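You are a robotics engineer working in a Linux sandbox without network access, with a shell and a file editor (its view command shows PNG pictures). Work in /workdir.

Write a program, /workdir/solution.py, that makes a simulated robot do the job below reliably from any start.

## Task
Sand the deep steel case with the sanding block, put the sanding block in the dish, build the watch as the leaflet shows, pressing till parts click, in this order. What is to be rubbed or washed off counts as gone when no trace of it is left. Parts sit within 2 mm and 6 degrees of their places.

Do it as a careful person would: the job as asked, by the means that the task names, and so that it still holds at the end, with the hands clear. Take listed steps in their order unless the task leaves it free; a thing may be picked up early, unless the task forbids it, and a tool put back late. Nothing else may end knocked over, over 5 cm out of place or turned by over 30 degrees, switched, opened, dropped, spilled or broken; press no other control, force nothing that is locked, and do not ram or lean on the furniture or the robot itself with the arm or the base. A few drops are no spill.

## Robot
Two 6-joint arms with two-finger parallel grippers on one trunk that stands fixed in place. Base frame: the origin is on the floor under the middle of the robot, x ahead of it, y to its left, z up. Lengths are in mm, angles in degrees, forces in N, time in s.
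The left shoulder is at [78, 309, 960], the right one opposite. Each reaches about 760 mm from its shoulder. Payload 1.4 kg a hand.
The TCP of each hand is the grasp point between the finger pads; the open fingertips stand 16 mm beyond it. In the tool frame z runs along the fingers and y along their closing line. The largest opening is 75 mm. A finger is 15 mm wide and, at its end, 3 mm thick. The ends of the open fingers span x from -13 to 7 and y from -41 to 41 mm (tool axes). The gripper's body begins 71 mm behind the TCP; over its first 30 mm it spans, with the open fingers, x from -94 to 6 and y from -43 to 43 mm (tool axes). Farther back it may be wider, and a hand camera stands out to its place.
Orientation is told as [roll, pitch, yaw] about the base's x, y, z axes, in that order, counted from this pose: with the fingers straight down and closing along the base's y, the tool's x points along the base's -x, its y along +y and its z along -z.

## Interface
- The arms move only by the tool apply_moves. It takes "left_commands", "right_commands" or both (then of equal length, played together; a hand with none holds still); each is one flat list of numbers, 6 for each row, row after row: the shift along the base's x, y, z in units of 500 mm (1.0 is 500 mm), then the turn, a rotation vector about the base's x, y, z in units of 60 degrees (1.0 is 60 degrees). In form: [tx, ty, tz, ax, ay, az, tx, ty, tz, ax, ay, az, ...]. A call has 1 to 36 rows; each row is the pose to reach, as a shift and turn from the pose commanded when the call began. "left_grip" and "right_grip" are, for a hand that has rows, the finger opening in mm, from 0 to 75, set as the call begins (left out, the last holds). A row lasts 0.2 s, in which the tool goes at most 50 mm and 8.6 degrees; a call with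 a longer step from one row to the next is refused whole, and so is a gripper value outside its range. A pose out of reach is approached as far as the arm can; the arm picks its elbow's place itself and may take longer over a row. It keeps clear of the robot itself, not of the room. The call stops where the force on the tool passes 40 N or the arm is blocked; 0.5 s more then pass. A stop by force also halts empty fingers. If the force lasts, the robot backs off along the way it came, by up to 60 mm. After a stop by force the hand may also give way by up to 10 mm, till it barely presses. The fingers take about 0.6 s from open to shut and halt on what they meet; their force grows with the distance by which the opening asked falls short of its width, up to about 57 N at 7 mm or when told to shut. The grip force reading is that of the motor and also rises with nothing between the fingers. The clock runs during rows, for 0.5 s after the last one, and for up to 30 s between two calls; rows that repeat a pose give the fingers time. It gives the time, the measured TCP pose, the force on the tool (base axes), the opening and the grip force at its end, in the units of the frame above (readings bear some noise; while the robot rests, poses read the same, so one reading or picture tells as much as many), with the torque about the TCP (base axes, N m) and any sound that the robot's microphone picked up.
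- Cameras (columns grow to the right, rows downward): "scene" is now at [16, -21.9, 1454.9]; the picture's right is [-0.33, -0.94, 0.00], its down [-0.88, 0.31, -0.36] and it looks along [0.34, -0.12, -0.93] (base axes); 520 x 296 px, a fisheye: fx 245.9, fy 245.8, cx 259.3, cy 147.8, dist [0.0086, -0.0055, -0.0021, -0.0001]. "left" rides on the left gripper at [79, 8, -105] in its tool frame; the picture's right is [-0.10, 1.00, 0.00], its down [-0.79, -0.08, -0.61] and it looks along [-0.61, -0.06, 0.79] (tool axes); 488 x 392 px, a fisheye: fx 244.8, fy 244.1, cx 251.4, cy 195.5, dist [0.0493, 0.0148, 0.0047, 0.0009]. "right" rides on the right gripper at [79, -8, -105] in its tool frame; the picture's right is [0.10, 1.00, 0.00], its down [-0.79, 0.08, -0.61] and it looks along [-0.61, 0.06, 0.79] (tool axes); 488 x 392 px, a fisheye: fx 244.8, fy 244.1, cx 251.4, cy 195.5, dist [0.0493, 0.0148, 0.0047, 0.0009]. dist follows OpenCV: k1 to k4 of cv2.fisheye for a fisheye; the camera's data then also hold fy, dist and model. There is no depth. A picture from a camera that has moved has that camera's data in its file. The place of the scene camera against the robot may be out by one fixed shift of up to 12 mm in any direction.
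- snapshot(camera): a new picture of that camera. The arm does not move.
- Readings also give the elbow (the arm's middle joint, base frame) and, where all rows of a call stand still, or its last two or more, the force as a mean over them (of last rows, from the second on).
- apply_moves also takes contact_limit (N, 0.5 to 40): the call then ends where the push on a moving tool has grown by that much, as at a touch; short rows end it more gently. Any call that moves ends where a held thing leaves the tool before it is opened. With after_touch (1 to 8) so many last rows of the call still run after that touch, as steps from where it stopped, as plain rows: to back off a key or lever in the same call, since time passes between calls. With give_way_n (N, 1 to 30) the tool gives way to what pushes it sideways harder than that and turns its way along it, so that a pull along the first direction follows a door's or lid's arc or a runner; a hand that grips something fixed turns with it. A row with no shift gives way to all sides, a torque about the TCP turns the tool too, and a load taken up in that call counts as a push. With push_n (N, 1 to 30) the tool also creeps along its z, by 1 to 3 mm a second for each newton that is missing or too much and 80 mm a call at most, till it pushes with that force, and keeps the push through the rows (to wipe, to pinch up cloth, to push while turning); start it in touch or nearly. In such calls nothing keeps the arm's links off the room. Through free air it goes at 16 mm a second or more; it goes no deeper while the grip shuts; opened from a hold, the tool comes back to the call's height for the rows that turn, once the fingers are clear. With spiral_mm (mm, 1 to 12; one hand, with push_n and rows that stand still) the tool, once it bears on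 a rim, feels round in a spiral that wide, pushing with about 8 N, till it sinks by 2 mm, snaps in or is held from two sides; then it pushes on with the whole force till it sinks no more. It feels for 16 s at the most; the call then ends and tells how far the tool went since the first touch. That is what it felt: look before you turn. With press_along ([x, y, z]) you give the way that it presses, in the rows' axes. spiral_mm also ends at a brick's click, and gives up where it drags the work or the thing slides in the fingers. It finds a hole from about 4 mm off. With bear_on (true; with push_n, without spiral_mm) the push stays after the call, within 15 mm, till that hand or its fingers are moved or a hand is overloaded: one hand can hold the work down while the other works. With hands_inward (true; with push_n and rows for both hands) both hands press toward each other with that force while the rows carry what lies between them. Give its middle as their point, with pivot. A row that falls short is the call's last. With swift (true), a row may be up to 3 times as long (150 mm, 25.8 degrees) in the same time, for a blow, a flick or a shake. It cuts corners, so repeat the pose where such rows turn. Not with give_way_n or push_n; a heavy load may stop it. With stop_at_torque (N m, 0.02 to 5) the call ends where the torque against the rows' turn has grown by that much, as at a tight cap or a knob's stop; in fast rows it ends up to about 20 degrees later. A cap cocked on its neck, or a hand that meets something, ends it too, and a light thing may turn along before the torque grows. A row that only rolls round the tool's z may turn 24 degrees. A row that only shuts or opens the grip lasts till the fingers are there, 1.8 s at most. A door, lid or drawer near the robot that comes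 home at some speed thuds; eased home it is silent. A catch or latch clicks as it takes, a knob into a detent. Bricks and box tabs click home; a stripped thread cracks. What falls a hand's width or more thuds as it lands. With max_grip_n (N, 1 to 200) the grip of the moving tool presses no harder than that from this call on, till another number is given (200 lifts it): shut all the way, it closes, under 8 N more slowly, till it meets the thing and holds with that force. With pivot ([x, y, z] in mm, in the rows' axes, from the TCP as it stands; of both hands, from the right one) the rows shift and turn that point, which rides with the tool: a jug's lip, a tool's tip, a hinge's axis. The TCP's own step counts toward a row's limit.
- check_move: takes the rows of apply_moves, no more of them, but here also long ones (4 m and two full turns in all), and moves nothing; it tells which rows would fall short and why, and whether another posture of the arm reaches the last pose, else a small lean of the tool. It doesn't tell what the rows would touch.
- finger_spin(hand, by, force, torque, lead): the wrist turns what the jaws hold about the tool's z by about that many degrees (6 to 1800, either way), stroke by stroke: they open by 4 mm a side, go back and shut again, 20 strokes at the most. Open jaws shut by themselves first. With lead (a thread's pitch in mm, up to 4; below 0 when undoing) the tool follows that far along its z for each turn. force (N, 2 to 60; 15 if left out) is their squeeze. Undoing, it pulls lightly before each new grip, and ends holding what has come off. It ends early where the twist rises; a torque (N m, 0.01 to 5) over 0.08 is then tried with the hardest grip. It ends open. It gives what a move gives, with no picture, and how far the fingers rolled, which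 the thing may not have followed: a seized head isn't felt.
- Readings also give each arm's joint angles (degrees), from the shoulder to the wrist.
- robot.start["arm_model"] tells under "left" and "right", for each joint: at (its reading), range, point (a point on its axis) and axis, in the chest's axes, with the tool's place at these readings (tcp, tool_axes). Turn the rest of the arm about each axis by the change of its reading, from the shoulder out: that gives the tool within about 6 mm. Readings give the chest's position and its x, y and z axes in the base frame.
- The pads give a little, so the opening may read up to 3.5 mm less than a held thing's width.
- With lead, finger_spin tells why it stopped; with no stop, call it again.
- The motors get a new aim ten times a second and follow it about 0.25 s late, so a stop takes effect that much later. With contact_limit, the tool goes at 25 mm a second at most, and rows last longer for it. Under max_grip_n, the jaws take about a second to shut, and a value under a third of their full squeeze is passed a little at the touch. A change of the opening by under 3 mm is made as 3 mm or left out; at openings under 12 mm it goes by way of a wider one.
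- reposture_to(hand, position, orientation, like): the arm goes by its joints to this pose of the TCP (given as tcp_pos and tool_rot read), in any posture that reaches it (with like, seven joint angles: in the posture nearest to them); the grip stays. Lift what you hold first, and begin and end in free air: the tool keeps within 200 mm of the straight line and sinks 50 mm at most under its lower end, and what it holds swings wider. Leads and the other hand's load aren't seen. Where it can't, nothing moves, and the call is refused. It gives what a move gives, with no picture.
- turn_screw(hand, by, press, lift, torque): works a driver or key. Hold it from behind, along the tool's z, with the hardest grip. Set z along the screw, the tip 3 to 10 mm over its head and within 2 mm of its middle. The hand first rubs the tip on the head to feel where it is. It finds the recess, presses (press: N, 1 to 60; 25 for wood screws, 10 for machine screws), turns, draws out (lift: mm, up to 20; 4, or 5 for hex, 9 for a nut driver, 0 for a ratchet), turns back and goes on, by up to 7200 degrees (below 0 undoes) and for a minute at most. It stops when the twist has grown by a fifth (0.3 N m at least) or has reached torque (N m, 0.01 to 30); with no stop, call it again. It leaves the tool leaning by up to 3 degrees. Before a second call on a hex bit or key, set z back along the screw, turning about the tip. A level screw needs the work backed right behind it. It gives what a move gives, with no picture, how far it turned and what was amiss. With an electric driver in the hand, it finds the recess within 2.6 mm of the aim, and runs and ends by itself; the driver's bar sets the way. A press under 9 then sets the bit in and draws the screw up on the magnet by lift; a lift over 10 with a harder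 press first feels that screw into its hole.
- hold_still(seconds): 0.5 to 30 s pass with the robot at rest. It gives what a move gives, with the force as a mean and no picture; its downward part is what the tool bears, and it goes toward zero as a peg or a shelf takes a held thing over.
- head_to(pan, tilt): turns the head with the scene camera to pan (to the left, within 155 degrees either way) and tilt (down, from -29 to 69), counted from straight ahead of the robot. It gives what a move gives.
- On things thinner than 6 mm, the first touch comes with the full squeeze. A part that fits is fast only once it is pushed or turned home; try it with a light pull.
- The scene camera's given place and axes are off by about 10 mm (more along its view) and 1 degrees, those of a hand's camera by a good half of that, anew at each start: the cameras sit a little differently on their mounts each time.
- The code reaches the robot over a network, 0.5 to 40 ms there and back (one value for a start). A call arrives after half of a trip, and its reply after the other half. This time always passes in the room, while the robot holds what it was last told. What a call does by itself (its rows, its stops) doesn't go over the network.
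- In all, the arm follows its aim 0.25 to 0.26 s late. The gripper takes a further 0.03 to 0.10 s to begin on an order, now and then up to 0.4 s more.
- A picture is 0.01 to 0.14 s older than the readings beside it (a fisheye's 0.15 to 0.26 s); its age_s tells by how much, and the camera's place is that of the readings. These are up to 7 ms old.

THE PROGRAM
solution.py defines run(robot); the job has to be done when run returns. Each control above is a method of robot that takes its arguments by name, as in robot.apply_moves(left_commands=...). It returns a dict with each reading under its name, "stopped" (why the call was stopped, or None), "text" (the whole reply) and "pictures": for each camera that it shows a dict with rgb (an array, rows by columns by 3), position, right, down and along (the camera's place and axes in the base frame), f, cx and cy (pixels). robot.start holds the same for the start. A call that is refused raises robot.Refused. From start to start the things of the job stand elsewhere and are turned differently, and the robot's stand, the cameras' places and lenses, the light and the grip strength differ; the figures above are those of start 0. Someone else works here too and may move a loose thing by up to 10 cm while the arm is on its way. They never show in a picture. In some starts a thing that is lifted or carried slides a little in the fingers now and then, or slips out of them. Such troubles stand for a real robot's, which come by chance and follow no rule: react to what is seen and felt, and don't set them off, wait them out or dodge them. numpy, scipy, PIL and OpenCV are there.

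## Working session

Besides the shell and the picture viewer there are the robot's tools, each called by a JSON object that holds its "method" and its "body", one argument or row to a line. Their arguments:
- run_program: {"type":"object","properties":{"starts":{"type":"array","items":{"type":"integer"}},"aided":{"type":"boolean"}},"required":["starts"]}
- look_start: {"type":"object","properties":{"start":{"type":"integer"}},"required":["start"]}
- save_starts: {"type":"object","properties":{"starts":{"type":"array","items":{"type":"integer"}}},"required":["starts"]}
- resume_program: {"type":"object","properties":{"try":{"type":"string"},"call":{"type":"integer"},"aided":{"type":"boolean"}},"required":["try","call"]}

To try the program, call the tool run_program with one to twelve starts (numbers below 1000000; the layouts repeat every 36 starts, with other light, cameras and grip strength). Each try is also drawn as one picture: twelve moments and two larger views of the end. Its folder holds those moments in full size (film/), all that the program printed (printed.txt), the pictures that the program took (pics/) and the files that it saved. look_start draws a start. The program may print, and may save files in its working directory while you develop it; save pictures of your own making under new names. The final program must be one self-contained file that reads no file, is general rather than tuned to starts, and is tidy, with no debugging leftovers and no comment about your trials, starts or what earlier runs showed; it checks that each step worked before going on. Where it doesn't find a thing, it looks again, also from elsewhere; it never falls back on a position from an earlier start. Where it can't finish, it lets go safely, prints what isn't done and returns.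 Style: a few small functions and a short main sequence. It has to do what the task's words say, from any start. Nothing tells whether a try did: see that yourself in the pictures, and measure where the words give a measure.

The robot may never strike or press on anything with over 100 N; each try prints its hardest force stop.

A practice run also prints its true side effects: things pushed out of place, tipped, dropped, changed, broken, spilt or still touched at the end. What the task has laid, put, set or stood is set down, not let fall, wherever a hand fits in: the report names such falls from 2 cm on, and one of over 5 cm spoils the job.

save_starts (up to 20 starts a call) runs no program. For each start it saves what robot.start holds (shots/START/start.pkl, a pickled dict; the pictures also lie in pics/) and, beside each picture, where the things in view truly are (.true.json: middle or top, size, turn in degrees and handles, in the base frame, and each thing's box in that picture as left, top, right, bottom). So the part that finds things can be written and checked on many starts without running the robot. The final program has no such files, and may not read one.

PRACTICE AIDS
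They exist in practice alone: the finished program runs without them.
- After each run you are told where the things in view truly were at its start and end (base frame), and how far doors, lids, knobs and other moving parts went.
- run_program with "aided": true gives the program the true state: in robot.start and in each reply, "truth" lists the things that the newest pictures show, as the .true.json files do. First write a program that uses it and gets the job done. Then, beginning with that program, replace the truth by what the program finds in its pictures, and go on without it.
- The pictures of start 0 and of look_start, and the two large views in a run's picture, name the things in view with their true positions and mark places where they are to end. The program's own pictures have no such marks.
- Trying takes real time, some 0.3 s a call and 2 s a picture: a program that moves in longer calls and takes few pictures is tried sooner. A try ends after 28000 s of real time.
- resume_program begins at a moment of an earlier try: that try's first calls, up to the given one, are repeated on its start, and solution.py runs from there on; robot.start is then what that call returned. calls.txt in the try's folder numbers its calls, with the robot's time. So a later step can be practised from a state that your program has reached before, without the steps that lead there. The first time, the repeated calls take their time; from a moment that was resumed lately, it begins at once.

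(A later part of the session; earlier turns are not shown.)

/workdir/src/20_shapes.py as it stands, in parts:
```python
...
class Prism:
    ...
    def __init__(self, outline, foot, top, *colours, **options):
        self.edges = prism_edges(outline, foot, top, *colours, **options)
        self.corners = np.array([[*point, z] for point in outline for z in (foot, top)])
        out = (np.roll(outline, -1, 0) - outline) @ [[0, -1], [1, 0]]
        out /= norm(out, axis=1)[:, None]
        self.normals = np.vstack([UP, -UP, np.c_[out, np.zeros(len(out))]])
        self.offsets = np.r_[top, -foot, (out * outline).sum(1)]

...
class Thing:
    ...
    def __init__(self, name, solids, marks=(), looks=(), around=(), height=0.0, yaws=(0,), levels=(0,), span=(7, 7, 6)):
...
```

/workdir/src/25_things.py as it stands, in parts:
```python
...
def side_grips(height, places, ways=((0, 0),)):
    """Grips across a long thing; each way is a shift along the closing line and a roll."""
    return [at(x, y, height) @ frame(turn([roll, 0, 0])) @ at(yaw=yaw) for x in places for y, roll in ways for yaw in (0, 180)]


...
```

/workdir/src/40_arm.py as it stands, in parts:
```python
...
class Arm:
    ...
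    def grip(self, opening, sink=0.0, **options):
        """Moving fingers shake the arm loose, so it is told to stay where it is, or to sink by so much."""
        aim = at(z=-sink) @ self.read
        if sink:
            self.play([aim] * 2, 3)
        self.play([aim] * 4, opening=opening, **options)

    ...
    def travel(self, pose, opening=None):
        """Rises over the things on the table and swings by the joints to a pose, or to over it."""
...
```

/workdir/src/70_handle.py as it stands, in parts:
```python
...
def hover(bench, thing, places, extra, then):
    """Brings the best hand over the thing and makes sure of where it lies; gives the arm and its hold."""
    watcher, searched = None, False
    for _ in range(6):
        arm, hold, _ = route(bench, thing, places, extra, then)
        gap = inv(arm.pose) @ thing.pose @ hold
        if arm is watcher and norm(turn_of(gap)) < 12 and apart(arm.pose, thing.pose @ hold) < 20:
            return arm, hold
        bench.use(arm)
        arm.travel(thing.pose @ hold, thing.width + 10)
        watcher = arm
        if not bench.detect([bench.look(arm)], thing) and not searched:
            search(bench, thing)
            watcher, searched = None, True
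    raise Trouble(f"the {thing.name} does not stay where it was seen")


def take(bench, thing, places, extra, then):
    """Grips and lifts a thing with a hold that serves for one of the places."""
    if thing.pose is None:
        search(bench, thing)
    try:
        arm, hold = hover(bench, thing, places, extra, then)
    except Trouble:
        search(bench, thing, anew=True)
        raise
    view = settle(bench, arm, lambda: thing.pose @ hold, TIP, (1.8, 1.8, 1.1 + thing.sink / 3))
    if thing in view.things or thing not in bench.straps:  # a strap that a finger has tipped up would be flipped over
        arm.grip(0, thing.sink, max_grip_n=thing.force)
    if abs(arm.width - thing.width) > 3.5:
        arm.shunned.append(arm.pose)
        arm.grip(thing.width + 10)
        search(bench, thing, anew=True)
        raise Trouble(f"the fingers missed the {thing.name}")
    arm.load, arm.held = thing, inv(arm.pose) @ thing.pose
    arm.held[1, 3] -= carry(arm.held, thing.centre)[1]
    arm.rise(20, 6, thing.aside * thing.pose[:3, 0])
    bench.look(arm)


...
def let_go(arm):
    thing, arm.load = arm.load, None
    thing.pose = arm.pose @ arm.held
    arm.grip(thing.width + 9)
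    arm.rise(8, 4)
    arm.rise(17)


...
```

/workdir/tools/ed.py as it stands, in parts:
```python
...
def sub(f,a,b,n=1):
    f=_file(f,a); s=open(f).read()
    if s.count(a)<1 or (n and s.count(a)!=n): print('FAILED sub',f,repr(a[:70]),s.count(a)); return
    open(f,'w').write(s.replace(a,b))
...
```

```bash
cd /workdir && cat src/60_plan.py src/20_shapes.py src/25_things.py
```

```text
# ------------------------------------------------------------------ planning

LEANS = (-15, -6, 2, 8, 14, 20, 25, 30, 35, 39)
RELAY = 9  # what it costs to set a thing down and take it anew
SHELF_EDGE, SHELF_TOP = 172, 860  # by its own readings, the robot keeps its hands before or over its shelf


def hand_points(width):
    """Points on the hand that meet the things on the table first, and some in its camera's sight."""
    hulls = hand_hulls(width)
    corners = [finger[:4] + share * (finger[4:] - finger[:4]) for finger in (hulls[0], hulls[2])
               for share in (0, .1, .2, .35, .55, .8)]
    middles = [(points[:2] + points[2:]) / 2 for points in corners]
    sight, rail = [(75, 0, -80), (70, 0, -60), (62, 0, -40)], [(0, 53, -65), (0, -53, -65)]
    return np.vstack([*corners, *middles, *hulls[1:], sight, rail])


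def pose_costs(arm, poses, width, heights):
    """What speaks against each of these tool poses; infinite where it is out of reach or meets something."""
    def hand_at(tools):
        return np.einsum("nij,pj->npi", tools[:, :3, :3], hand_points(width)) + tools[:, None, :3, 3]

    flat = poses.reshape(-1, 4, 4)
    costs, angles = np.full(len(flat), np.inf), arm.joints(flat)
    room = arm.chain.room(angles)
    wrist = (flat @ [40, 0, -170, 1])[:, :2]
    near = np.flatnonzero((room > 3) & (norm(wrist - arm.chain.points[0, :2] * [1, -1], axis=1) > 230))
    if len(near):
        flat, (known, unknown) = flat[near], heights
        room = np.minimum(room[near], 5 + arm.chain.room(arm.joints(at(z=CRUISE - TABLE) @ flat)))
        points, as_read = hand_at(flat), hand_at(arm.chain.forward(angles[near])[0])
        off_shelf = np.maximum(as_read[..., 0] - SHELF_EDGE, as_read[..., 2] - SHELF_TOP).min(1)
        hit, close, doubtful, tall = (
            (layer[cells(points)] + TABLE - points[..., 2]).max(1).clip(0) for layer in
            (known, cv2.dilate(known, np.ones((5, 5))), unknown, np.where(unknown > 26, unknown + 10, -99)))
        lean = -np.degrees(np.arcsin(flat[:, 2, 0]))
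        cost = ((lean - 8) / 12) ** 2 + 5 * np.clip(1 - room / 18, 0, 1) ** 2 + .5 * (8 - off_shelf).clip(0)
        cost += .2 * close + .3 * hit ** 2 + .1 * doubtful
        for pose in arm.shunned:
            cost += 5 * ((norm((flat - pose)[:, :3, 3], axis=1) < 9) & (norm(turn_of(flat @ inv(pose)), axis=1) < 10))
        costs[near] = np.where((room > 0) & (off_shelf > -6) & (hit < 7) & (tall < 3), cost, np.inf)
    return costs.reshape(poses.shape[:-2])


def cheapest(bench, poses, width, extra=0.0, skip=None, arms=None):
    """The arm and the tool pose that serve best; an arm that is at work is liked better."""
    heights = bench.heights(skip)
    costs = np.array([pose_costs(arm, poses, width, heights) + extra + .7 * (arm is not bench.active)
                      for arm in arms or bench.arms])
    arm, index = np.unravel_index(costs.argmin(), costs.shape)
    if costs.min() == np.inf:
        raise Trouble("no arm gets there")
    return (arms or bench.arms)[arm], index


def free_spots(bench, thing):
    """A few poses for each yaw where the thing has room on the bare table before the holder."""
    clear = CELL * cv2.distanceTransform(bench.bare & (bench.heights(thing)[0] == 0), cv2.DIST_L2, 5)
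    middles = GRID[::10, ::10].reshape(-1, 2)
    middles = middles[(middles[:, 0] < bench.holder.pose[0, 3] - 50) & (abs(middles[:, 1]) < 260)]
    points, spots, arm = thing.edges[:, :2], [], bench.holding(thing)
    stilts = max(-carry(inv(arm.held), TIP)[2], 0) if arm else 0  # the fingers may reach below it
    for yaw in range(0, 360, 30):
        pose = at(0, 0, TABLE + stilts, yaw) @ at(*-thing.corners.mean(0)[:2])
        room = clear[cells(middles[:, None] + points @ pose[:2, :2].T + pose[:2, 3])].min(1)
        order = np.argsort(norm(middles - [340, 0], axis=1) - 6 * np.minimum(room, 25))
        spots += [at(*middles[k]) @ pose for k in order[room[order] > 14][:25:8]]
    return np.array(spots)


def route(bench, thing, places, extra=0.0, then=()):
    """The arm, its hold (the tool's pose on the thing) and the index of the place to go for.

    Where no hold serves both ends, a free spot to change the hold at is given instead of the index.
    A hold that also serves for one place of each set in then is liked better.
    """
    def costs(arm, poses, holds):
        return pose_costs(arm, poses[:, None] @ holds, thing.width + 9, heights)

    def best(goals, toll):
        choices = [(np.inf, None, None, None)]
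        for arm, (holds, first) in starts.items():
            total = first + costs(arm, goals, holds) + np.reshape(toll, (-1, 1))
            goal, hold = np.unravel_index(total.argmin(), total.shape)
            choices.append((total.min(), arm, holds[hold], goal))
        return min(choices, key=lambda choice: choice[0])

    heights = bench.heights(thing)
    every = np.array([grip @ fingertips(0, lean) for grip in thing.grips for lean in LEANS])
    starts = {arm: (inv(arm.held)[None], np.zeros(1)) for arm in bench.arms if arm.load is thing}
    for arm in [] if starts else bench.arms:
        first = costs(arm, thing.pose[None], every)[0] + .7 * (arm is not bench.active)
        first += np.repeat([norm((grip[:2, 3] - thing.centre[:2]) / (25, 3)) ** 2 + tilt_of(grip) / 3
                            for grip in thing.grips], len(LEANS))
        first += .5 * (norm(turn_of(inv(arm.pose) @ thing.pose @ every), axis=1) > 4)
        first += sum(np.minimum(costs(arm, later, every).min(0) / len(then), RELAY) for later in then)
        if first.min() < np.inf:
            keep = np.argsort(first)[:min(90, np.isfinite(first).sum())]
            starts[arm] = every[keep], first[keep]
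    cost, arm, hold, index = best(places, extra)
    spots = free_spots(bench, thing) if cost > RELAY + 3 else []
    if len(spots):
        onward = np.min([(costs(arm, spots, every) + (costs(arm, places, every) + np.reshape(extra, (-1, 1))).min(0)).min(1)
                         for arm in bench.arms], 0)
        relay = best(spots, onward + RELAY)
        if relay[0] < cost:
            return relay[1], relay[2], spots[relay[3]]
    if cost == np.inf:
        raise Trouble(f"no hold on the {thing.name} serves")
    return arm, hold, int(index)

# ------------------------------------------------------------------ shapes

# How the colour changes from outside an edge to inside it
YELLOW, WOOD, BLUE, WHITE = (.5, .5, -1), (.7, 0, -.7), (-.8, 0, .4), (0, .2, .6)
LIGHT, DARK, PLATE, LEATHER = (.33, .33, .33), (-.33, -.33, -.33), (0, 0, -1), (.7, -1, -.1)
STEEL, LUG, CHINA, GOLD, EITHER = (-.5, -.5, 1), (-.3, -.3, 1), (.7, .2, -.3), (.6, .4, -.2), (0, 0, 0)
VEIL = (130, 135, 130)  # not a change, but the colour that the glass draws its background to


def prism_edges(outline, foot, top, rim=None, crease=None, base=None, gap=2.5):
    """Samples of a prism's top outline, of its top edges seen from the front and of its foot.

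    Each row holds a point, its tangent, two normals (the edge shows where just one of them faces
    the camera), the way out and the colour change.
    """
    rows = []
    for start, end in zip(outline, np.roll(outline, -1, 0)):
        along = np.r_[(end - start) / norm(end - start), 0]
        out = np.cross(along, UP)
        count = max(1, round(norm(end - start) / gap))
        for share in (np.arange(count) + .5) / count:
            point = start + share * (end - start)
            kinds = ((top, UP, out, out + UP, rim), (top, UP, -out, out, crease), (foot, out, -UP, out - UP, base))
            rows += [[*point, z, *along, *one, *other, *way, *colour]
                     for z, one, other, way, colour in kinds if colour]
    return np.reshape(rows, (-1, 18))


def flat_edges(outline, z, colour, gap=2.5):
    """Samples of an outline that is drawn on a level face."""
    return prism_edges(outline, z, z, colour, colour, gap=gap)


def line_edges(start, end, z, colour, half_width=.7):
    """Samples of both sides of a thin line on a level face."""
    side = np.subtract(end, start)[::-1] * [1, -1] * half_width / norm(np.subtract(end, start))
    return flat_edges(np.array([start + side, end + side, end - side, start - side]), z, colour, 2)


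def moved(edges, pose):
    return np.c_[carry(pose, edges[:, :3]), edges[:, 3:15] @ np.kron(np.eye(4), pose[:3, :3].T), edges[:, 15:]]


class Prism:
    """A convex solid, given by its outline (counterclockwise) and heights, and the edges it shows."""

    def __init__(self, outline, foot, top, *colours, **options):
        self.edges = prism_edges(outline, foot, top, *colours, **options)
        self.corners = np.array([[*point, z] for point in outline for z in (foot, top)])
        out = (np.roll(outline, -1, 0) - outline) @ [[0, -1], [1, 0]]
        out /= norm(out, axis=1)[:, None]
        self.normals = np.vstack([UP, -UP, np.c_[out, np.zeros(len(out))]])
        self.offsets = np.r_[top, -foot, (out * outline).sum(1)]

    def hides(self, points, eye, grow):
        """Which points have this solid between them and the eye."""
        height = points @ self.normals.T - self.offsets - grow
        rate = (eye - points) @ self.normals.T
        cross = -height / np.where(abs(rate) < 1e-9, 1e-9, rate)
        enter = np.where(rate < 0, cross, 0).max(1, initial=0)
        return enter < np.where(rate >= 0, cross, 1).min(1, initial=1)


def tube(inner, outer, top):
    """The convex pieces of a round wall."""
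    ring = disc(1, sides=12)
    return [Prism(np.array([inner * a, outer * a, outer * b, inner * b]), 0, top) for a, b in zip(ring, np.roll(ring, -1, 0))]


def spots(outline, gap=5):
    """Points along an outline."""
    return prism_edges(outline, 0, 0, EITHER, gap=gap)[:, :2]


class Thing:
    """A rigid thing. Its frame lies in its foot; pose is None until it is found.

    It is searched at these yaws by its looks, which are (material, outline) pairs at the given height,
    and by the outlines around it, which are free of the first of those materials. A guess of its pose
    may be off by span (mm, mm, degrees).
    """

    def __init__(self, name, solids, marks=(), looks=(), around=(), height=0.0, yaws=(0,), levels=(0,), span=(7, 7, 6)):
        self.name, self.solids = name, solids
        self.edges = np.vstack([solid.edges for solid in solids] + list(marks))
        self.corners = np.reshape([corner for solid in solids for corner in solid.corners], (-1, 3))
        self.looks = [(material, spots(outline), True) for material, outline in looks]
        self.looks += [(looks[0][0], spots(outline), False) for outline in around]
        self.height, self.yaws, self.levels, self.span = height, yaws, levels, span
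        self.centre = (self.corners.min(0, initial=99) + self.corners.max(0, initial=-99)) / 2
        self.pose = None

    @property
    def middle(self):
        return carry(self.pose, self.centre)

    def covers(self, points):
        """Which points lie in its bounding box or just over it."""
        return (abs(carry(inv(self.pose), points) - self.centre) < np.ptp(self.corners, axis=0) / 2 + (0, 0, 8)).all(1)


class Part(Thing):
    """A thing to be gripped, with this width and force, at one of its grips (frames for the fingertips).

    The fingers may sink so far below a grip. A part of the watch has a seat on the case. It is let go
    by drop above that, and comes down from so far aside (along its x) as it needs to clear the bezel.
    Details are the edges that it shows from close by, in the fingers, if they differ.
    """

    def __init__(self, *shape, width, grips, force=15, sink=0.0, seat=None, drop=0.0, aside=0.0, details=(), **search):
        super().__init__(*shape, **search)
        self.width, self.grips, self.force, self.sink = width, grips, force, sink
        self.seat, self.drop, self.aside = seat, drop, aside
        self.close_up = Thing(self.name, self.solids, details, span=self.span) if details else self


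CASE_FOOT = 21.7  # how high the holder bears the case
FLOOR, RIM = 2.8, 11.3  # heights in the case
DISH_FLOOR = 4
HALF_TURN, FULL_TURN = range(0, 180, 6), range(0, 360, 6)


def side_grips(height, places, ways=((0, 0),)):
    """Grips across a long thing; each way is a shift along the closing line and a roll."""
    return [at(x, y, height) @ frame(turn([roll, 0, 0])) @ at(yaw=yaw) for x in places for y, roll in ways for yaw in (0, 180)]


def mirrored(half):
    return np.array([(x, -y) for x, y in half] + [(x, y) for x, y in half[::-1] if y], float)


def make_holder():
    """The holder has the case's middle as its origin; x points to the crown and y to twelve o'clock."""
    return Thing("holder", [
        Prism(rect(-31.7, 31.7, -144.9, 105.1), .6, 5.4, PLATE, LIGHT, PLATE, gap=4),
        Prism(rect(-24.9, 24.9, -22.9, 22.9), 6.8, 21.3, YELLOW, LIGHT, YELLOW),
        Prism(rect(-5.4, 5.4, -138.1, 98.2), 6.8, 21.6, YELLOW, LIGHT, YELLOW, gap=3.5),
        *(Prism(disc(2.6, x, y, 8), 21.4, 28.5) for x in (-17.5, 17.5) for y in (-16.5, 16.5))],
        looks=[("yellow", rect(-2, 2, -130, -35)), ("yellow", rect(-2, 2, 35, 90))], around=[rect(-45, 18, -150, 110)],
        height=19, yaws=range(-45, 46, 3))


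def make_shelf():
    """The robot's own plate, on which its arms stand."""
    shelf = Thing("shelf", [Prism(rect(-100, 160, -420, 420), 0, 130)])
    shelf.pose = at(z=TABLE)
    return shelf


def make_case():
    lugs = [rect(*sorted((10.9 * x, 13.6 * x)), *sorted((17 * y, 29.6 * y))) for x in (1, -1) for y in (1, -1)]
    marks = [prism_edges(lug, .5, 5.4, *colours, gap=1) for lug in lugs for colours in ((LUG, None, LUG), [EITHER] * 3)]
    return Thing("case", [Prism(disc(19, sides=12), 0, FLOOR), *tube(18.4, 20.8, RIM), Prism(rect(21, 26.5, -2.5, 2.5), 2, 7),
                          *(Prism(lug, 1, 5.4) for lug in lugs)],
                 [prism_edges(disc(21.4), 2.4, 9.3, None, None, STEEL), *marks], span=(1.5, 1.5, 11))


def make_trays():
    board = Thing("parts board", [Prism(rect(-67.6, 67.6, -60, 60), 0, 7.6, WOOD, LIGHT, gap=3),
                                  *(Prism(disc(14, x, y, 16), 7.6, 17) for x in (-35, 35) for y in (-28, 28))],
                  looks=[("wood", rect(-62, 62, -54, 54))], around=[rect(-76, 76, -69, 69)], height=7, yaws=HALF_TURN)
    rest = Thing("strap rest", [Prism(rect(-59.7, 59.7, -44.7, 44.7), 0, 8.5, WOOD, LIGHT, gap=3),
                                *(Prism(rect(x - 3, x + 3, -38, 38), 8.5, 17) for x in (-34, 0, 34))],
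                 looks=[("wood", rect(-54, 54, -39, 39))], around=[rect(-68, 68, -54, 54)], height=8, yaws=HALF_TURN)
    walls = [rect(-45, 45, y, y + 4) for y in (-40, 36)] + [rect(x, x + 4, -40, 40) for x in (-45, 41)]
    dish = Thing("dish", [Prism(rounded(44, 39, 17), 0, DISH_FLOOR), *(Prism(wall, DISH_FLOOR, 14) for wall in walls)],
                 [prism_edges(rounded(44.8, 39.4, 17), 0, 15.4, CHINA)],
                 [("white", rounded(39, 34, 14))], [rounded(56, 51, 24)], 13, HALF_TURN)
    return board, rest, dish


def make_block():
    ends = [moved(flat_edges(rect(-20.7, -.4, -11.7, 11.7), 21.1, WOOD), at(yaw=yaw) @ frame(turn([0, 90, 0])))
            for yaw in (0, 180)]
    return Part("sanding block", [Prism(rect(-21.05, 21.05, -12.2, 12.2), 0, 21.9, PLATE)],
                [flat_edges(rect(-17.2, 17.2, -6.7, 6.7), 22.1, YELLOW, 1.5), *ends],
                [("yellow", rect(-14, 14, -4, 4)), ("dark", rect(-20, 20, -11, 11))], [rect(-23, 23, -13, 13)],
                22, HALF_TURN, width=24.5, grips=side_grips(7.5, [0]), force=200)


def make_round_parts():
    def part(name, solids, marks, height, width, grip, seat, drop, **options):
        return Part(name, solids, marks, height=height, levels=(0, 17), span=(7, 7, 0), width=width, drop=drop,
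                    grips=[at(z=grip, yaw=yaw) for yaw in range(0, 360, 15)], seat=at(z=seat), **options)

    hands = [line_edges(polar(3, angle), polar(length, angle), 6.8, LIGHT, 1) for length, angle in ((14, 30), (9.5, 145))]
    numerals = [line_edges(middle - (0, 1.9), middle + (0, 1.9), 6.35, LIGHT, 1.2)
                for middle in (polar(12.8, 90 - 30 * hour) for hour in (1, 3, 4, 5, 6, 7, 8, 9))]
    ring_outlines = disc(18.65), disc(14.35)[::-1]
    ring_top = [flat_edges(outline, 4.1, WHITE) for outline in ring_outlines]
    ring_walls = [prism_edges(outline, .2, 4.2, EITHER, LIGHT, EITHER) for outline in ring_outlines]
    bezel_top = [prism_edges(disc(22.7), 0, 6.3, EITHER), flat_edges(disc(18.75)[::-1], 6.8, GOLD)]
    bezel_walls = [prism_edges(disc(22.9), 0, 5.8, EITHER, EITHER, EITHER),
                   prism_edges(disc(18.85)[::-1], 1.6, 6.7, EITHER, GOLD, EITHER)]
    return (part("movement ring", tube(15, 18.1, 4), ring_top, 4, 36.5, .2, FLOOR, 10, details=ring_walls),
            part("dial", [Prism(disc(18.05), 5.2, 6.35, BLUE, BLUE), Prism(disc(13, sides=16), 0, 5.2)], hands + numerals,
                 6, 36, 2, FLOOR, 8.2, looks=[("blue", disc(16, sides=16))], around=[disc(23.5, sides=16)]),
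            part("glass", [Prism(disc(20.28), 1.4, 3.7, VEIL, None, VEIL)], [], 3, 39, .3, RIM, 3.5),
            part("bezel", tube(19.6, 22.4, 5.8), bezel_top, 6, 45.5, 1.5, RIM - .5, 5, details=bezel_walls))


def make_straps():
    """A strap has the end that goes between the lugs as its origin, and x along it."""
    def strap(name, half, seam, marks, width, grips, side):
        length = half[-1][0]
        stitches = [line_edges((6, 8.8 * y), (seam[0], seam[1] * y), 3.8, LIGHT) for y in (1, -1)]
        looks = [("leather", rect(x - 12, x + 12, -4, 4)) for x in (length / 2, 16, length - 18)]
        around = [rect(-7, length + 7, -16, 16), rect(-12, -6, -6, 6), rect(length + 6, length + 12, -6, 6)]
        return Part(name, [Prism(mirrored(half), 0, 3.8, LEATHER, None, LEATHER, gap=2)], stitches + marks, looks, around,
                    3, FULL_TURN, (0, 17), (12, 6, 6), width=width, grips=grips, force=9, sink=6,
                    seat=at(0, 24.4 * side, 0, 90 * side), drop=7, aside=7)

    buckle = [line_edges(start, end, 3.2, EITHER) for start, end in
              (((72, 11), (84, 11)), ((72, -11), (84, -11)), ((73, 0), (83, 0)), ((84.2, -11), (84.2, 11)))]
    tail = [(0, 10.75), (100.4, 10.25), (106.7, 7.9), (111.4, 5.1), (114, 0)]
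    centred, shifted = [(0, roll) for roll in (0, 6, -6, 14, -14, 22, -22)], [(2.3, 0), (-2.3, 0)]  # the buckle's end is too wide for a shift
    return (strap("buckle strap", [(0, 10.8), (72.2, 10.1)], (56, 8.3), buckle, 21.5,
                  side_grips(1.5, range(6, 72, 8), centred) + side_grips(1.5, range(6, 50, 8), shifted), 1),
            strap("tail strap", tail, (100, 8.15), [], 20, side_grips(1.5, range(10, 100, 12), [(0, 0), *shifted]), -1))
```

```bash
cd /workdir && cp -r src /tmp/src_057b && cat tools/ed.py && python3 - <<'E'
exec(open('tools/ed.py').read())
sub('20', '''    """A thing to be gripped, with this width and force, at one of its grips (frames for the fingertips).

    The fingers may sink so far below a grip. A part''', '''    """A thing to be gripped, with this width and force, at one of its grips (frames for the fingertips).

    The fingers open wider by margin, and may sink so far below a grip. A part''')
sub('20', '''def __init__(self, *shape, width, grips, force=15, sink=0.0, seat=None, drop=0.0, aside=0.0, details=(), **search):
        super().__init__(*shape, **search)
        self.width, self.grips, self.force, self.sink = width, grips, force, sink''', '''def __init__(self, *shape, width, grips, margin=10, force=15, sink=0.0, seat=None, drop=0.0, aside=0.0, details=(),
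                 **search):
        super().__init__(*shape, **search)
        self.width, self.opening, self.grips, self.force, self.sink = width, width + margin, grips, force, sink''')
sub('25', 'width=24.5, grips=side_grips(7.5, [0]), force=200)', 'width=24.5, grips=side_grips(7.5, [0]), margin=22, force=200)')
sub('60', 'thing.width + 9, heights)', 'thing.opening - 1, heights)')
sub('70', 'arm.travel(thing.pose @ hold, thing.width + 10)', 'arm.travel(thing.pose @ hold, thing.opening)')
sub('70', 'arm.grip(thing.width + 10)', 'arm.grip(thing.opening)')
sub('70', 'arm.grip(thing.width + 9)', 'arm.grip(thing.opening - 1)')
E
grep -n "width + \|opening" src/*.py | head -40; sed -n 1,200p src/35_search.py
```

```text
import glob as _g
def _file(f,a):
    if '/' in f: return f
    F=[p for p in sorted(_g.glob('/workdir/src/*.py')) if a in open(p).read()]
    G=[p for p in F if p.split('/')[-1].startswith(f)]
    return (G or F or ['/dev/null'])[0]
def sub(f,a,b,n=1):
    f=_file(f,a); s=open(f).read()
    if s.count(a)<1 or (n and s.count(a)!=n): print('FAILED sub',f,repr(a[:70]),s.count(a)); return
    open(f,'w').write(s.replace(a,b))
def cut(f,a,b,new):
    """replace from the start of a up to (not including) b"""
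    f=_file(f,a); s=open(f).read()
    if s.count(a)!=1 or (b and b not in s[s.index(a)+1:]): print('FAILED cut',f,repr(a[:70]),s.count(a)); return
    i=s.index(a); j=s.index(b,i+1) if b else len(s); open(f,'w').write(s[:i]+new+s[j:])
src/20_shapes.py:114:        self.width, self.opening, self.grips, self.force, self.sink = width, width + margin, grips, force, sink
src/40_arm.py:167:    def play(self, aims, step=45, opening=None, **options):
src/40_arm.py:169:        if opening is not None:
src/40_arm.py:170:            options[self.side + "_grip"] = float(np.clip(opening, 0, 75))
src/40_arm.py:203:    def grip(self, opening, sink=0.0, **options):
src/40_arm.py:208:        self.play([aim] * 4, opening=opening, **options)
src/40_arm.py:223:    def travel(self, pose, opening=None):
src/40_arm.py:236:        self.insist(self.play([*path[1:], path[-1]], opening=opening), pose, "was stopped on its way")
src/60_plan.py:80:        return pose_costs(arm, poses[:, None] @ holds, thing.opening - 1, heights)
src/70_handle.py:105:        arm.travel(thing.pose @ hold, thing.opening)
src/70_handle.py:127:        arm.grip(thing.opening)
src/70_handle.py:152:    arm.grip(thing.opening - 1)
src/70_handle.py:180:def reach_seat(bench, part, pads, opening, within, below=0.0):
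src/70_handle.py:183:    arm, index = cheapest(bench, poses, opening, skip=part)
src/70_handle.py:185:    arm.travel(poses[index], opening)
src/70_handle.py:191:def press(bench, part, pads, opening):
src/70_handle.py:193:    arm = reach_seat(bench, part, pads, opening, (1.8, 1.8, 3.5), -.8)
src/80_job.py:159:def click_in(bench, part, pad_sets, opening):
src/80_job.py:163:            press(bench, part, pads, opening)
src/80_job.py:171:def fit_cover(bench, part, height, opening):
src/80_job.py:175:    if not click_in(bench, part, [turns(at(z=height), 15)], opening):


# ------------------------------------------------------------------ searching

CELL = 2.0
GRID = np.stack(np.meshgrid(np.arange(100, 800, CELL), np.arange(-650, 550, CELL), indexing="ij"), -1)


def cells(points):
    """Indices of the map's cells under these points."""
    index = np.clip((points[..., :2] - GRID[0, 0]) / CELL + .5, 0, np.subtract(GRID.shape[:2], 1)).astype(int)
    return index[..., 0], index[..., 1]


def level(z):
    return np.dstack([GRID, np.full(GRID.shape[:2], z)])


def agreement(thing, shares):
    """How well the shares of the materials along a thing's outlines agree with its looks."""
    return np.prod([share if wanted else (1 - .7 * share) ** 2 for (*_, wanted), share in zip(thing.looks, shares)], 0)


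def by_colours(view, thing, pixels, clear):
    """Rows of x, y, yaw and how well the colours there agree with the thing's looks; pixels are those of the map."""
    maps = {material: np.where(clear, view.sample(pixels, view.materials[material]), .3) for material, *_ in thing.looks}
    material, points, _ = thing.looks[0]
    starts = GRID[maps[material] > .5]
    starts, found = starts[::len(starts) // 2500 + 1], []
    for yaw in thing.yaws:
        spin = turn([0, 0, yaw])[:2, :2].T
        origins = starts - points[0] @ spin
        shares = [maps[material][cells(origins[:, None] + spots @ spin)].mean(1) for material, spots, _ in thing.looks]
        found.append(np.c_[origins, np.full(len(origins), yaw), agreement(thing, shares)])
    return np.vstack(found)


def slopes(picture):
    """A map's gradients, as complex numbers."""
    picture = cv2.GaussianBlur(picture, (0, 0), .6)
    return np.gradient(picture, axis=0) + 1j * np.gradient(picture, axis=1)


def circled(directions, radius, order):
    """How well a map of directions points to each cell from a circle round it; with order 2, to it or away."""
    offsets = CELL * (np.arange(-14, 15)[:, None] + 1j * np.arange(-14, 15))
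    band = np.exp(-(abs(offsets) - radius) ** 2 / 4)
    return fftconvolve(directions, band / band.sum() * np.exp(-1j * order * np.angle(offsets)), "same").real


def by_roundness(view, thing, pixels, clear):
    """The same for a round part that shines or is clear: how well the edges there follow its outline."""
    picture = view.sample(pixels)
    slope = slopes(picture - .85 * picture.mean(2, keepdims=True))
    scores = circled(clear * (slope ** 2).sum(2) / ((abs(slope) ** 2).sum(2) + 1.5), thing.width / 2, 2)
    return np.dstack([GRID, 0 * scores, scores])[scores > .3]


def glass_on_table(view):
    """On the bare table the glass shows only by a faint step to green, which runs all round its rim."""
    points = level(TABLE + 2.5)
    pixels = view.project(points)
    table = view.sample(pixels, cv2.erode(cv2.blur(view.materials["table"], (5, 5)), np.ones((3, 3)))) > .5
    slope = slopes(view.sample(pixels, cv2.GaussianBlur(np.log(view.rgb + 8) @ np.float32([-25, 100, -75]), (0, 0), 1)))
    scores = circled(table * (view.sharpness(points) > .15) * slope / np.sqrt(abs(slope) ** 2 + .04), 20.5, 1).clip(0)
    near = norm(GRID - GRID.reshape(-1, 2)[scores.argmax()], axis=2) < 5
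    return Fit(scores.max() ** 2, at(*np.average(GRID[near], 0, scores[near] ** 6 + 1e-9), TABLE))


def likely_poses(view, thing, z):
    """A few poses at this height where the view looks most like the thing."""
    points, best = level(z + thing.height), []
    found = (by_colours if thing.looks else by_roundness)(view, thing, view.project(points), view.sharpness(points) > .15)
    while len(best) < 6 and found[:, 3].max(initial=0) > .12:
        x, y, yaw, score = found[found[:, 3].argmax()]
        best.append(Fit(score * min(view.sharpness(np.array([[x, y, z]]))[0], 1) ** .3, at(x, y, z, yaw)))
        found = found[(norm(found[:, :2] - [x, y], axis=1) > 12) | (abs(wrap(found[:, 2] - yaw)) > 40)]
    return best


def height_map(things):
    """How high these things stand over the table."""
    heights = np.zeros(GRID.shape[:2], np.float32)
    solids = [carry(thing.pose, solid.corners) for thing in things for solid in thing.solids]
    for corners in sorted(solids, key=lambda corners: corners[:, 2].mean()):
        outline = np.round((corners[:, 1::-1] - GRID[0, 0, ::-1]) / CELL * 16).astype(np.int32)
        cv2.fillConvexPoly(heights, cv2.convexHull(outline), max(corners[1::2, 2].mean() - TABLE, 1), shift=4)
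    return heights


def resting(thing, pose, heights):
    """The pose in which the thing rests on these heights, under or over its given one."""
    middle = thing.edges[:, :2].mean(0)
    sole = np.vstack([(thing.edges[:, :2] - middle) * share for share in (.5, .95)])
    centre = levelled(pose @ at(*middle), TABLE)
    under = heights[cells(carry(centre, np.c_[sole, 0 * sole[:, 0]]))]
    rise_x, rise_y, z = linprog([0, 0, 1], -np.c_[sole, np.ones(len(sole))], -under, bounds=[(-.6, .6)] * 2 + [(0, None)]).x
    return centre @ frame(turn(np.degrees(np.arctan([rise_y, -rise_x, 0]))), z * UP) @ at(*-middle)


def likeness(view, thing, pose):
    """How well the colours at this pose agree with the thing's looks; what is hidden counts half in its favour."""
    shares = []
    for material, points, wanted in thing.looks:
        pixels = view.project(carry(pose, np.c_[points, np.full(len(points), thing.height)]))
        seen = view.sample(pixels[None], view.materials[material])[0, view.shows(pixels)].clip(0, 1)
        shares.append((seen.sum() + (.7 if wanted else .1)) / (len(seen) + 1))
    return np.sqrt(agreement(thing, shares))


def turned_to_twelve(view, pose):
    """The dial's pose with y toward twelve o'clock, from its hands at ten past ten and its ring of numerals."""
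    def brightness(marks):
        radius, angle, z = np.transpose(marks)
        angles = np.radians(yaws[:, None] + angle)
        pixels = view.project(carry(pose, np.dstack([radius * np.cos(angles), radius * np.sin(angles), z + 0 * angles])))
        shown = view.shows(pixels)
        return (view.sample(pixels)[..., 0] * shown).sum(1) / np.maximum(shown.sum(1), 1)

    yaws = np.arange(0, 360, .5)
    hands = brightness([(radius, angle, 6.8) for radius in range(3, 10) for angle in (30, 145)])
    numerals = brightness([(radius, angle, 6.35) for radius in (11.7, 12.7, 13.7) for angle in range(0, 360, 30)])
    return pose @ at(yaw=yaws[np.argmax(gaussian_filter1d(hands + 3 * numerals, 4, mode="wrap"))])
```

```bash
cd /workdir && cat ev lg st; W=170 ./ev 57 292 | tail -40
```

```text
#!/bin/bash
# ev RUN START... : events
r=$1; shift
for s in "$@"; do echo "== $s"; grep "${P:-TR\|TEXT\|PRINT\|STEP}" $(printf "runs/%03d_start%d/log.txt" $((10#$r)) $s) | sed 's/  */ /g; s/\.0 / /g; s/\.0,/,/g' | cut -c1-${W:-170}; done
#!/bin/bash
# lg run start 'pattern' nlines [occurrence] [exclude]
f=$(printf "/workdir/runs/%03d_start%d/log.txt" $((10#$1)) $2)
n=$(grep -n -- "$3" $f | sed -n "${5:-1}p" | cut -d: -f1)
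tail -n +$n $f | grep -v -- "${6:-^zzz}" | head -${4:-30} | sed 's/  */ /g; s/\.0 / /g; s/-0 /0 /g' | cut -c1-${W:-200}
#!/bin/bash
# st RUN START... : strokes and rust
r=$1; shift
for s in "$@"; do echo == $s; grep '> sand_q\|RUST\|stroke\|PRINT\|TEXT' $(printf "runs/%03d_start%d/log.txt" $((10#$r)) $s) | sed 's/  */ /g' | python3 -c "
import sys,re
for l in sys.stdin:
    m=re.search(r'stroke \[(\S+) (\S+) (\S+)\] \[(\S+) (\S+)\] (\S+) (\S+) end (\S+)',l)
    if m: print('%.0f,%.0f(%s)'%(float(m[1]),float(m[2]),m[7]),end=' ') if '${V:-}' else 0
    else: print(l.strip()[:150])
"; done
== 292
 0 STEP 1 @0
 100.8 STEP 2 @50
 100.8 STEP 3 @50
 100.8 STEP 4 @50
 195.8 STEP 5 @93
 260.2 TEXT ['stopped in row 3 (right hand): the held thing left the tool; the commanded pose is now the measured one'] [-7.7, -2.2, -0.8] width 21.5
 260.2 PRINT the movement ring slipped out
 270.3 STEP 6 @145
 348.3 STEP 7 @201
 424.2 TR before case 2,0 y-90 t0 z22..33 | dial 0,0 y-90 t0 z24..31 | glass 0,0 y148 t0 z33..38
 442.2 TEXT ['heard: snap', 'stopped in row 2 (right hand): the arm was blocked (hand on something outside); the commanded pose is now the measured one'] [-4.3, -1, 1.7] 
 444.6 TR after clicks 1 case 2,1 y-90 t0 z22..33 | dial 0,1 y-90 t0 z24..31 | glass 0,1 y148 t0 z32..37
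 444.6 STEP 8 @280
 531 TR before case 2,1 y-90 t0 z22..33 | dial 0,1 y-90 t0 z24..31 | glass 0,1 y148 t0 z32..37 | bezel 1,-4 y56 t14 z25..48
 551.9 TEXT ['stopped in row 2 (right hand): the arm was blocked (hand on something outside); the commanded pose is now the measured one'] [-4.1, -1, 1.6] width 40.0
 554.3 TR after clicks 0 case -3,-2 y-90 t3 z30..44 | dial -5,-2 y-90 t3 z33..42 | glass -6,-2 y148 t3 z40..48 | bezel -6,-8 y66 t16 z35..57
 620.1 PRINT the bezel did not click
 620.1 TR before case 3,0 y-86 t0 z22..33 | dial 1,-1 y-86 t0 z24..31 | glass 1,0 y151 t0 z32..37 | bezel -22,-18 y84 t48 z-1..52
 638.9 TEXT ['stopped in row 2 (right hand): the arm was blocked; the commanded pose is now the measured one'] [-6.3, -1.9, 1.2] width 40.0
 641.3 TR after clicks 0 case -3,-2 y-87 t1 z32..45 | dial -6,-2 y-86 t1 z35..42 | glass -6,-2 y151 t1 z42..48
 708.1 PRINT the bezel did not click
 708.1 TR before case 3,0 y-90 t0 z22..33 | dial 1,0 y-92 t0 z24..31 | glass 1,0 y148 t0 z32..37
 737.8 TEXT ['stopped in row 2 (right hand): the arm was blocked (hand on something outside); the commanded pose is now the measured one'] [-6.2, -2.8, 2.2] width 40.6
 740.2 TR after clicks 0 case 3,1 y-91 t0 z22..33 | dial 1,1 y-93 t0 z24..31 | glass 0,1 y147 t0 z32..37
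 747.2 PRINT the bezel did not click
 858 TR before case 2,-1 y-91 t0 z22..33 | dial -1,-1 y-88 t0 z24..31 | glass 0,-1 y147 t0 z32..37 | bezel 0,-1 y-69 t0 z32..39
 879.4 TEXT ['heard: snap', 'stopped in row 2 (right hand): the arm was blocked (hand on something outside); the commanded pose is now the measured one'] [-8.8, -2.6, 1.2
 881.9 TR after clicks 1 case 2,-1 y-91 t0 z22..33 | dial -1,-1 y-88 t0 z24..31 | glass 0,-1 y147 t0 z32..37 | bezel 0,-1 y-69 t0 z31..38
 881.9 STEP 9 @605
1035.1 PRINT the buckle strap does not stay where it was seen
```

```bash
cd /workdir && grep -n "press" dev/harness.py | head; grep -n "def " dev/harness.py | head -50; W=220 ./lg 57 292 'STEP 9' 70 1 'play\|grip\|rise'
```

```text
4:np.set_printoptions(linewidth=220, suppress=True, formatter={'float': lambda x: f'{x:g}'})
126:TAGS = 'survey search look_at hover take land let_go set_aside fetch press rust_left rub sand_quarter sand clear_dish put_block_away drop_in click_in pinch sweep spin_dial align fit_dial fit_cover straighten fit_strap finish'.split()
141:    if traceback.sys._getframe(1).f_code.co_name == 'press' and a and a[0] != 15:
156:_press = press
157:def press(b, part, *a):
158:    tr('before'); _press(b, part, *a); b.active.look(); tr(f'after clicks {b.clicks}')
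6:def r1(x): return np.round(x, 1)
7:def r2(x): return np.round(x, 2)
8:def say(*a): builtins.print(f'{CLOCK[0]:6.1f}', ' ' * DEPTH[0], *a, file=_out, flush=True)
9:def print(*a): say('PRINT', *a); builtins.print(*a)
10:def P(T):
13:def show(x):
21:def traced(f, name, quiet=False):
23:    def g(*a, **k):
35:def true_text(name, pose=None):
47:    def __init__(s, robot): s.robot = robot; s.start = robot.start; s.Refused = robot.Refused; s.truth(robot.start); SPY.append(s)
48:    def truth(s, d):
52:    def snapshot(s, **k):
54:    def reposture_to(s, **k):
61:    def hold_still(s, **k):
65:    def apply_moves(s, **k):
73:def look(s, *a, **k):
81:def fit(s, thing, guess, *a, **k):
88:def init(s, robot): BENCH.append(s); _init(s, robot)
90:def dtext(d): return f'{r1(d[:3,3])}{r1(turn_of(d))}'
92:def blook(s, arm):
101:def bfit(s, view, thing, guess, *a):
105:def detect(s, views, thing, anywhere=True):
116:def watch_case(b, *a):
119:def arrive(s, pose, *a):
123:def route(bench, thing, *a):
131:def rust_left(*a):
134:def grip(s, w, *a, **k):
138:def play(s, aims, *a, **k):
148:def tr(tag):
157:def press(b, part, *a):
160:def state_of(b):
164:def persist(step, *a, **k):
173:def init2(s, robot):
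185:def run(robot):
 881.9 STEP 9 @605
 881.9 > fit_strap buckle strap @605
 881.9 > straighten buckle strap @605
 886.7 look #93 right (20.4 -0.7 55.1 y-0.3 t13.7) holder 0.97 shift [1.1 -1 0]
 886.7 case (0 -1 21.7 y-0.9 t0.0) T[2 -1 22..33 y-91 t0] E[0 0 -0.4 0.1d]
 886.7 > take buckle strap [0 3.5 3.5 7 7] [] @610
 886.7 route buckle strap left tool (-178.2 -180.8 25 y1.4 t33.0) lean 8 goal 4 cpu 0.4
 923.2 detect buckle strap ok #94 0.51 q 0.70 next [] (-127.3 -185.5 21.7 y-177.5 t28.3) T[-165 -188 -2..28 y7 t27] E[-4.7 -2 3.4 -4.5d]
 923.2 look #94 left (-168.4 -188.7 51.9 y1.2 t33.3) holder 0.88 shift [3 -0.4 2.2]
 923.2 detect buckle strap any ok #94 0.52 q 0.69 next [0.27] (-127.2 -185.9 21.1 y-177.6 t28.5) T[-165 -188 -2..28 y7 t27] E[-4.7 -2.1 3.2 -4.6d]
 923.2 route buckle strap right tool (-175.3 -183.2 30.3 y2.4 t29.2) lean 2 goal (-136.1 32.3 0 y120 t0.0) cpu 14.9
 943.3 regain [0.3 -0.1 0.4] 20.1
 974 detect buckle strap ok #95 0.68 q 0.64 next [] (-121.4 -187.1 16.9 y-176.9 t23.3) T[-165 -188 -2..28 y7 t27] E[1.2 -3.2 -1 -3.9d]
 974 look #95 right (-171 -190.6 47.6 y2.4 t28.8) holder 0.95 shift [0 -0.2 0]
 974 detect buckle strap any ok #95 0.69 q 0.83 next [0.51] (-121.5 -186.5 18.6 y-177 t24.0) T[-165 -188 -2..28 y7 t27] E[1.2 -3 -0.4 -4.0d]
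 974 route buckle strap right tool (-169.3 -183.6 27.3 y1.7 t27.4) lean -15 goal 0 cpu 0.3
 980.3 regain [0 0 0] 6.3
 986.1 detect buckle strap ok #96 0.69 q 0.85 next [] (-122.1 -189 16.9 y-178.2 t28.7) T[-165 -188 -2..28 y7 t27] E[0.4 -4.7 -0.7 -5.2d]
 986.1 look #96 right (-170 -191.1 48.2 y2.2 t27.6) holder 0.98 shift [0.1 0.3 0.1]
 986.1 detect buckle strap any ok #96 0.71 q 0.87 next [0.52] (-122.9 -186.8 19.9 y-174.5 t11.6) T[-165 -188 -2..28 y7 t27] E[-0.3 -3.4 2 -1.5d]
 986.1 route buckle strap right tool (-139.8 -186.4 36.1 y5.5 t7.8) lean -6 goal 0 cpu 0.3
 992 regain [0 0 0] 5.9
 997 detect buckle strap ok #97 0.75 q 0.81 next [] (-122.1 -187.3 19.6 y-178.2 t28.1) T[-165 -188 -2..28 y7 t27] E[0.8 -4 -0.6 -5.2d]
 997 look #97 right (-140.1 -188 44.9 y5.6 t7.7) holder 0.92 shift [-0.4 0.1 -0.7]
 997 detect buckle strap any ok #97 0.75 q 0.81 next [0.44] (-122.1 -187.4 19.5 y-178.1 t28.1) T[-165 -188 -2..28 y7 t27] E[0.8 -4 -0.6 -5.1d]
 997 route buckle strap right tool (-131.4 -178.1 34.6 y1.9 t25.0) lean -15 goal 0 cpu 0.4
1003.8 regain [0.2 0.1 0] 6.8
1009.2 detect buckle strap ok #98 0.84 q 0.87 next [] (-123.3 -185.4 19.3 y-175 t17.3) T[-165 -188 -2..28 y7 t27] E[-0.5 -2.5 0.1 -2.0d]
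1009.2 look #98 right (-132.1 -184.8 47.5 y2 t24.7) holder 0.97 shift [-0.5 0.3 -0.1]
1009.2 detect buckle strap any ok #98 0.84 q 0.89 next [0.49] (-123.4 -185.3 19.5 y-175 t17.3) T[-165 -188 -2..28 y7 t27] E[-0.5 -2.5 0.1 -2.0d]
1009.2 route buckle strap right tool (-133.2 -182.2 36.3 y5 t14.2) lean -6 goal 0 cpu 0.3
1017 regain [0 0.1 0] 7.8
1021.9 detect buckle strap ok #99 0.81 q 0.88 next [] (-122.7 -186.6 19.4 y-178 t28.4) T[-165 -188 -2..28 y7 t27] E[0.1 -3.2 -0.2 -5.0d]
1021.9 look #99 right (-132.5 -185.2 45.8 y5 t14.3) holder 0.90 shift [-0.1 0.3 -0.1]
1021.9 detect buckle strap any ok #99 0.80 q 0.69 next [0.49] (-122.5 -186.7 18.3 y-177.5 t26.7) T[-165 -188 -2..28 y7 t27] E[0.2 -3.3 -1.1 -4.5d]
1021.9 > search buckle strap @652
1029.5 regain [0 0.1 0] 7.6
1035.1 look #100 right (-172.8 -188.9 124.8 y0.3 t8.0) holder 0.93 shift [-0.3 1.4 -0.3]
1035.1 detect parts board any ok #100 0.48 q 1.00 next [] (-107.7 196.2 0.1 y87.6 t0.3) T[-106 197 0..19 y-93 t0] E[-1.9 -0.8 0.6 0.6d]
1035.1 detect strap rest any ok #100 0.72 q 0.89 next [0.42] (-115.3 -206.7 0.2 y89.6 t1.0) T[-114 -206 0..17 y-90 t0] E[-1.6 -0.6 0.7 -0.4d]
1035.1 detect dish any ok #100 0.65 q 1.00 next [] (9.9 -226 -0.4 y90.7 t1.1) T[10 -225 0..14 y-90 t0] E[-0.4 -0.9 -0.2 0.7d]
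1035.1 detect buckle strap any ok #100 0.74 q 0.80 next [0.52] (-123.2 -184.8 18.6 y-176.8 t24.1) T[-165 -188 -2..28 y7 t27] E[-0.5 -1.3 0.1 -3.8d]
1035.1 ! take Trouble('the buckle strap does not stay where it was seen')
1035.1 ! fit_strap Trouble('the buckle strap does not stay where it was seen')
1035.1 PRINT the buckle strap does not stay where it was seen
1035.1 > fit_strap buckle strap @657
1035.1 > straighten buckle strap @657
1042.7 regain [0 0 0] 7.6
1055.2 look #101 right (22.8 -3.8 61.5 y-0.3 t14.2) holder 0.96 shift [2 -2.2 1.2]
1055.2 case (0 -1 21.7 y-0.9 t0.0) T[2 -1 22..33 y-91 t0] E[0 0 -0.4 0.1d]
1055.2 > take buckle strap [0 3.5 3.5 7 7] [] @663
1055.2 route buckle strap right tool (-171.3 -183.8 27.7 y3.2 t25.0) lean 2 goal (-136.1 12.3 0 y120 t0.0) cpu 15.6
1071.7 regain [-0.4 -0.2 -0.2] 16.5
1087.2 detect buckle strap ok #102 0.74 q 0.85 next [] (-122.6 -187.1 18.5 y-177.9 t27.8) T[-165 -188 -2..28 y7 t27] E[0 -3.4 -0.3 -4.9d]
1087.2 look #102 right (-168.3 -187.6 45.6 y3.2 t24.5) holder 0.96 shift [-0.2 0.3 -0.2]
1087.2 detect buckle strap any ok #102 0.74 q 0.85 next [0.49] (-122.5 -187 18.5 y-177.5 t26.2) T[-165 -188 -2..28 y7 t27] E[0.3 -3.4 -0.6 -4.5d]
1087.2 route buckle strap right tool (-178.5 -186.4 25.4 y2.5 t27.1) lean 2 goal (-136.1 12.3 0 y120 t0.0) cpu 15.0
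1114 arrive [0.1 0.4 1.4] F [-0.1, -0.5, 0.6]
1115.1 detect buckle strap ok #103 0.58 q 0.76 next [] (-122.3 -187.6 18.6 y-178.3 t28.9) T[-165 -188 -2..28 y7 t27] E[0.4 -3.9 -0.6 -5.3d]
1115.1 look #103 right (-174.5 -192.1 12.5 y2.3 t27.2) holder 0.79 shift [-0.1 -0.1 -0]
1122 look #104 right (-181.1 -193.1 24.4 y2.4 t27.2) holder 0.84 shift [-0.1 0.2 -0.1] | load q 0.81 d [-0.2 1 -0][-0.3 -0.4 -1.1] at (-129.4 -187.8 34 y-179.3 t28.4) T[-172 -189 15..43 y6 t25] E[0.3 -2.4 -1.1 -5.3d]
1122 route buckle strap right tool (-185.1 -187 38.7 y2.4 t27.2) lean 2 goal (-136.1 12.3 0.8 y120 t0.0) cpu 14.1
1122 > set_aside right (-136.1 12.3 0.8 y120 t0.0) @680
1122 > land right holder (-136.1 12.3 0.8 y120 t0.0) 3.50 4 @680
1149 look #105 right (-162.1 55.9 47 y-58.7 t3.6) holder 0.88 shift [0.6 -0.6 0] | load q 0.88 d [-0.1 0.1 0.1][-0.3 -0.1 -0.1] at (-135.6 10 47.1 y120.1 t0.4) T[-156 47 47..53 y-60 t3] E[-1.3 0 -1 0.1d]
1155.2 arrive [0.6 1.5 5.2] F [0.1, -0.3, 3.7]
1156.3 look #106 right (-162 59.8 1.9 y-58.6 t3.0) holder 0.78 shift [-0.1 0 -0] | load q 0.87 d [0.4 0 0.3][-0.3 -0.3 -0.2] at (-135.6 14.3 1.7 y120.2 t0.9) T[-156 52 3..8 y-60 t2] E[-1.2 -0.8 -0.6 0.2d]
1156.3 > let_go right @693
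1160.5 > take buckle strap [0 3.5 3.5 7 7] [] @696
1160.5 route buckle strap right tool (-150.4 39.6 21.7 y120.2 t14.8) lean 14 goal 0 cpu 0.4
```

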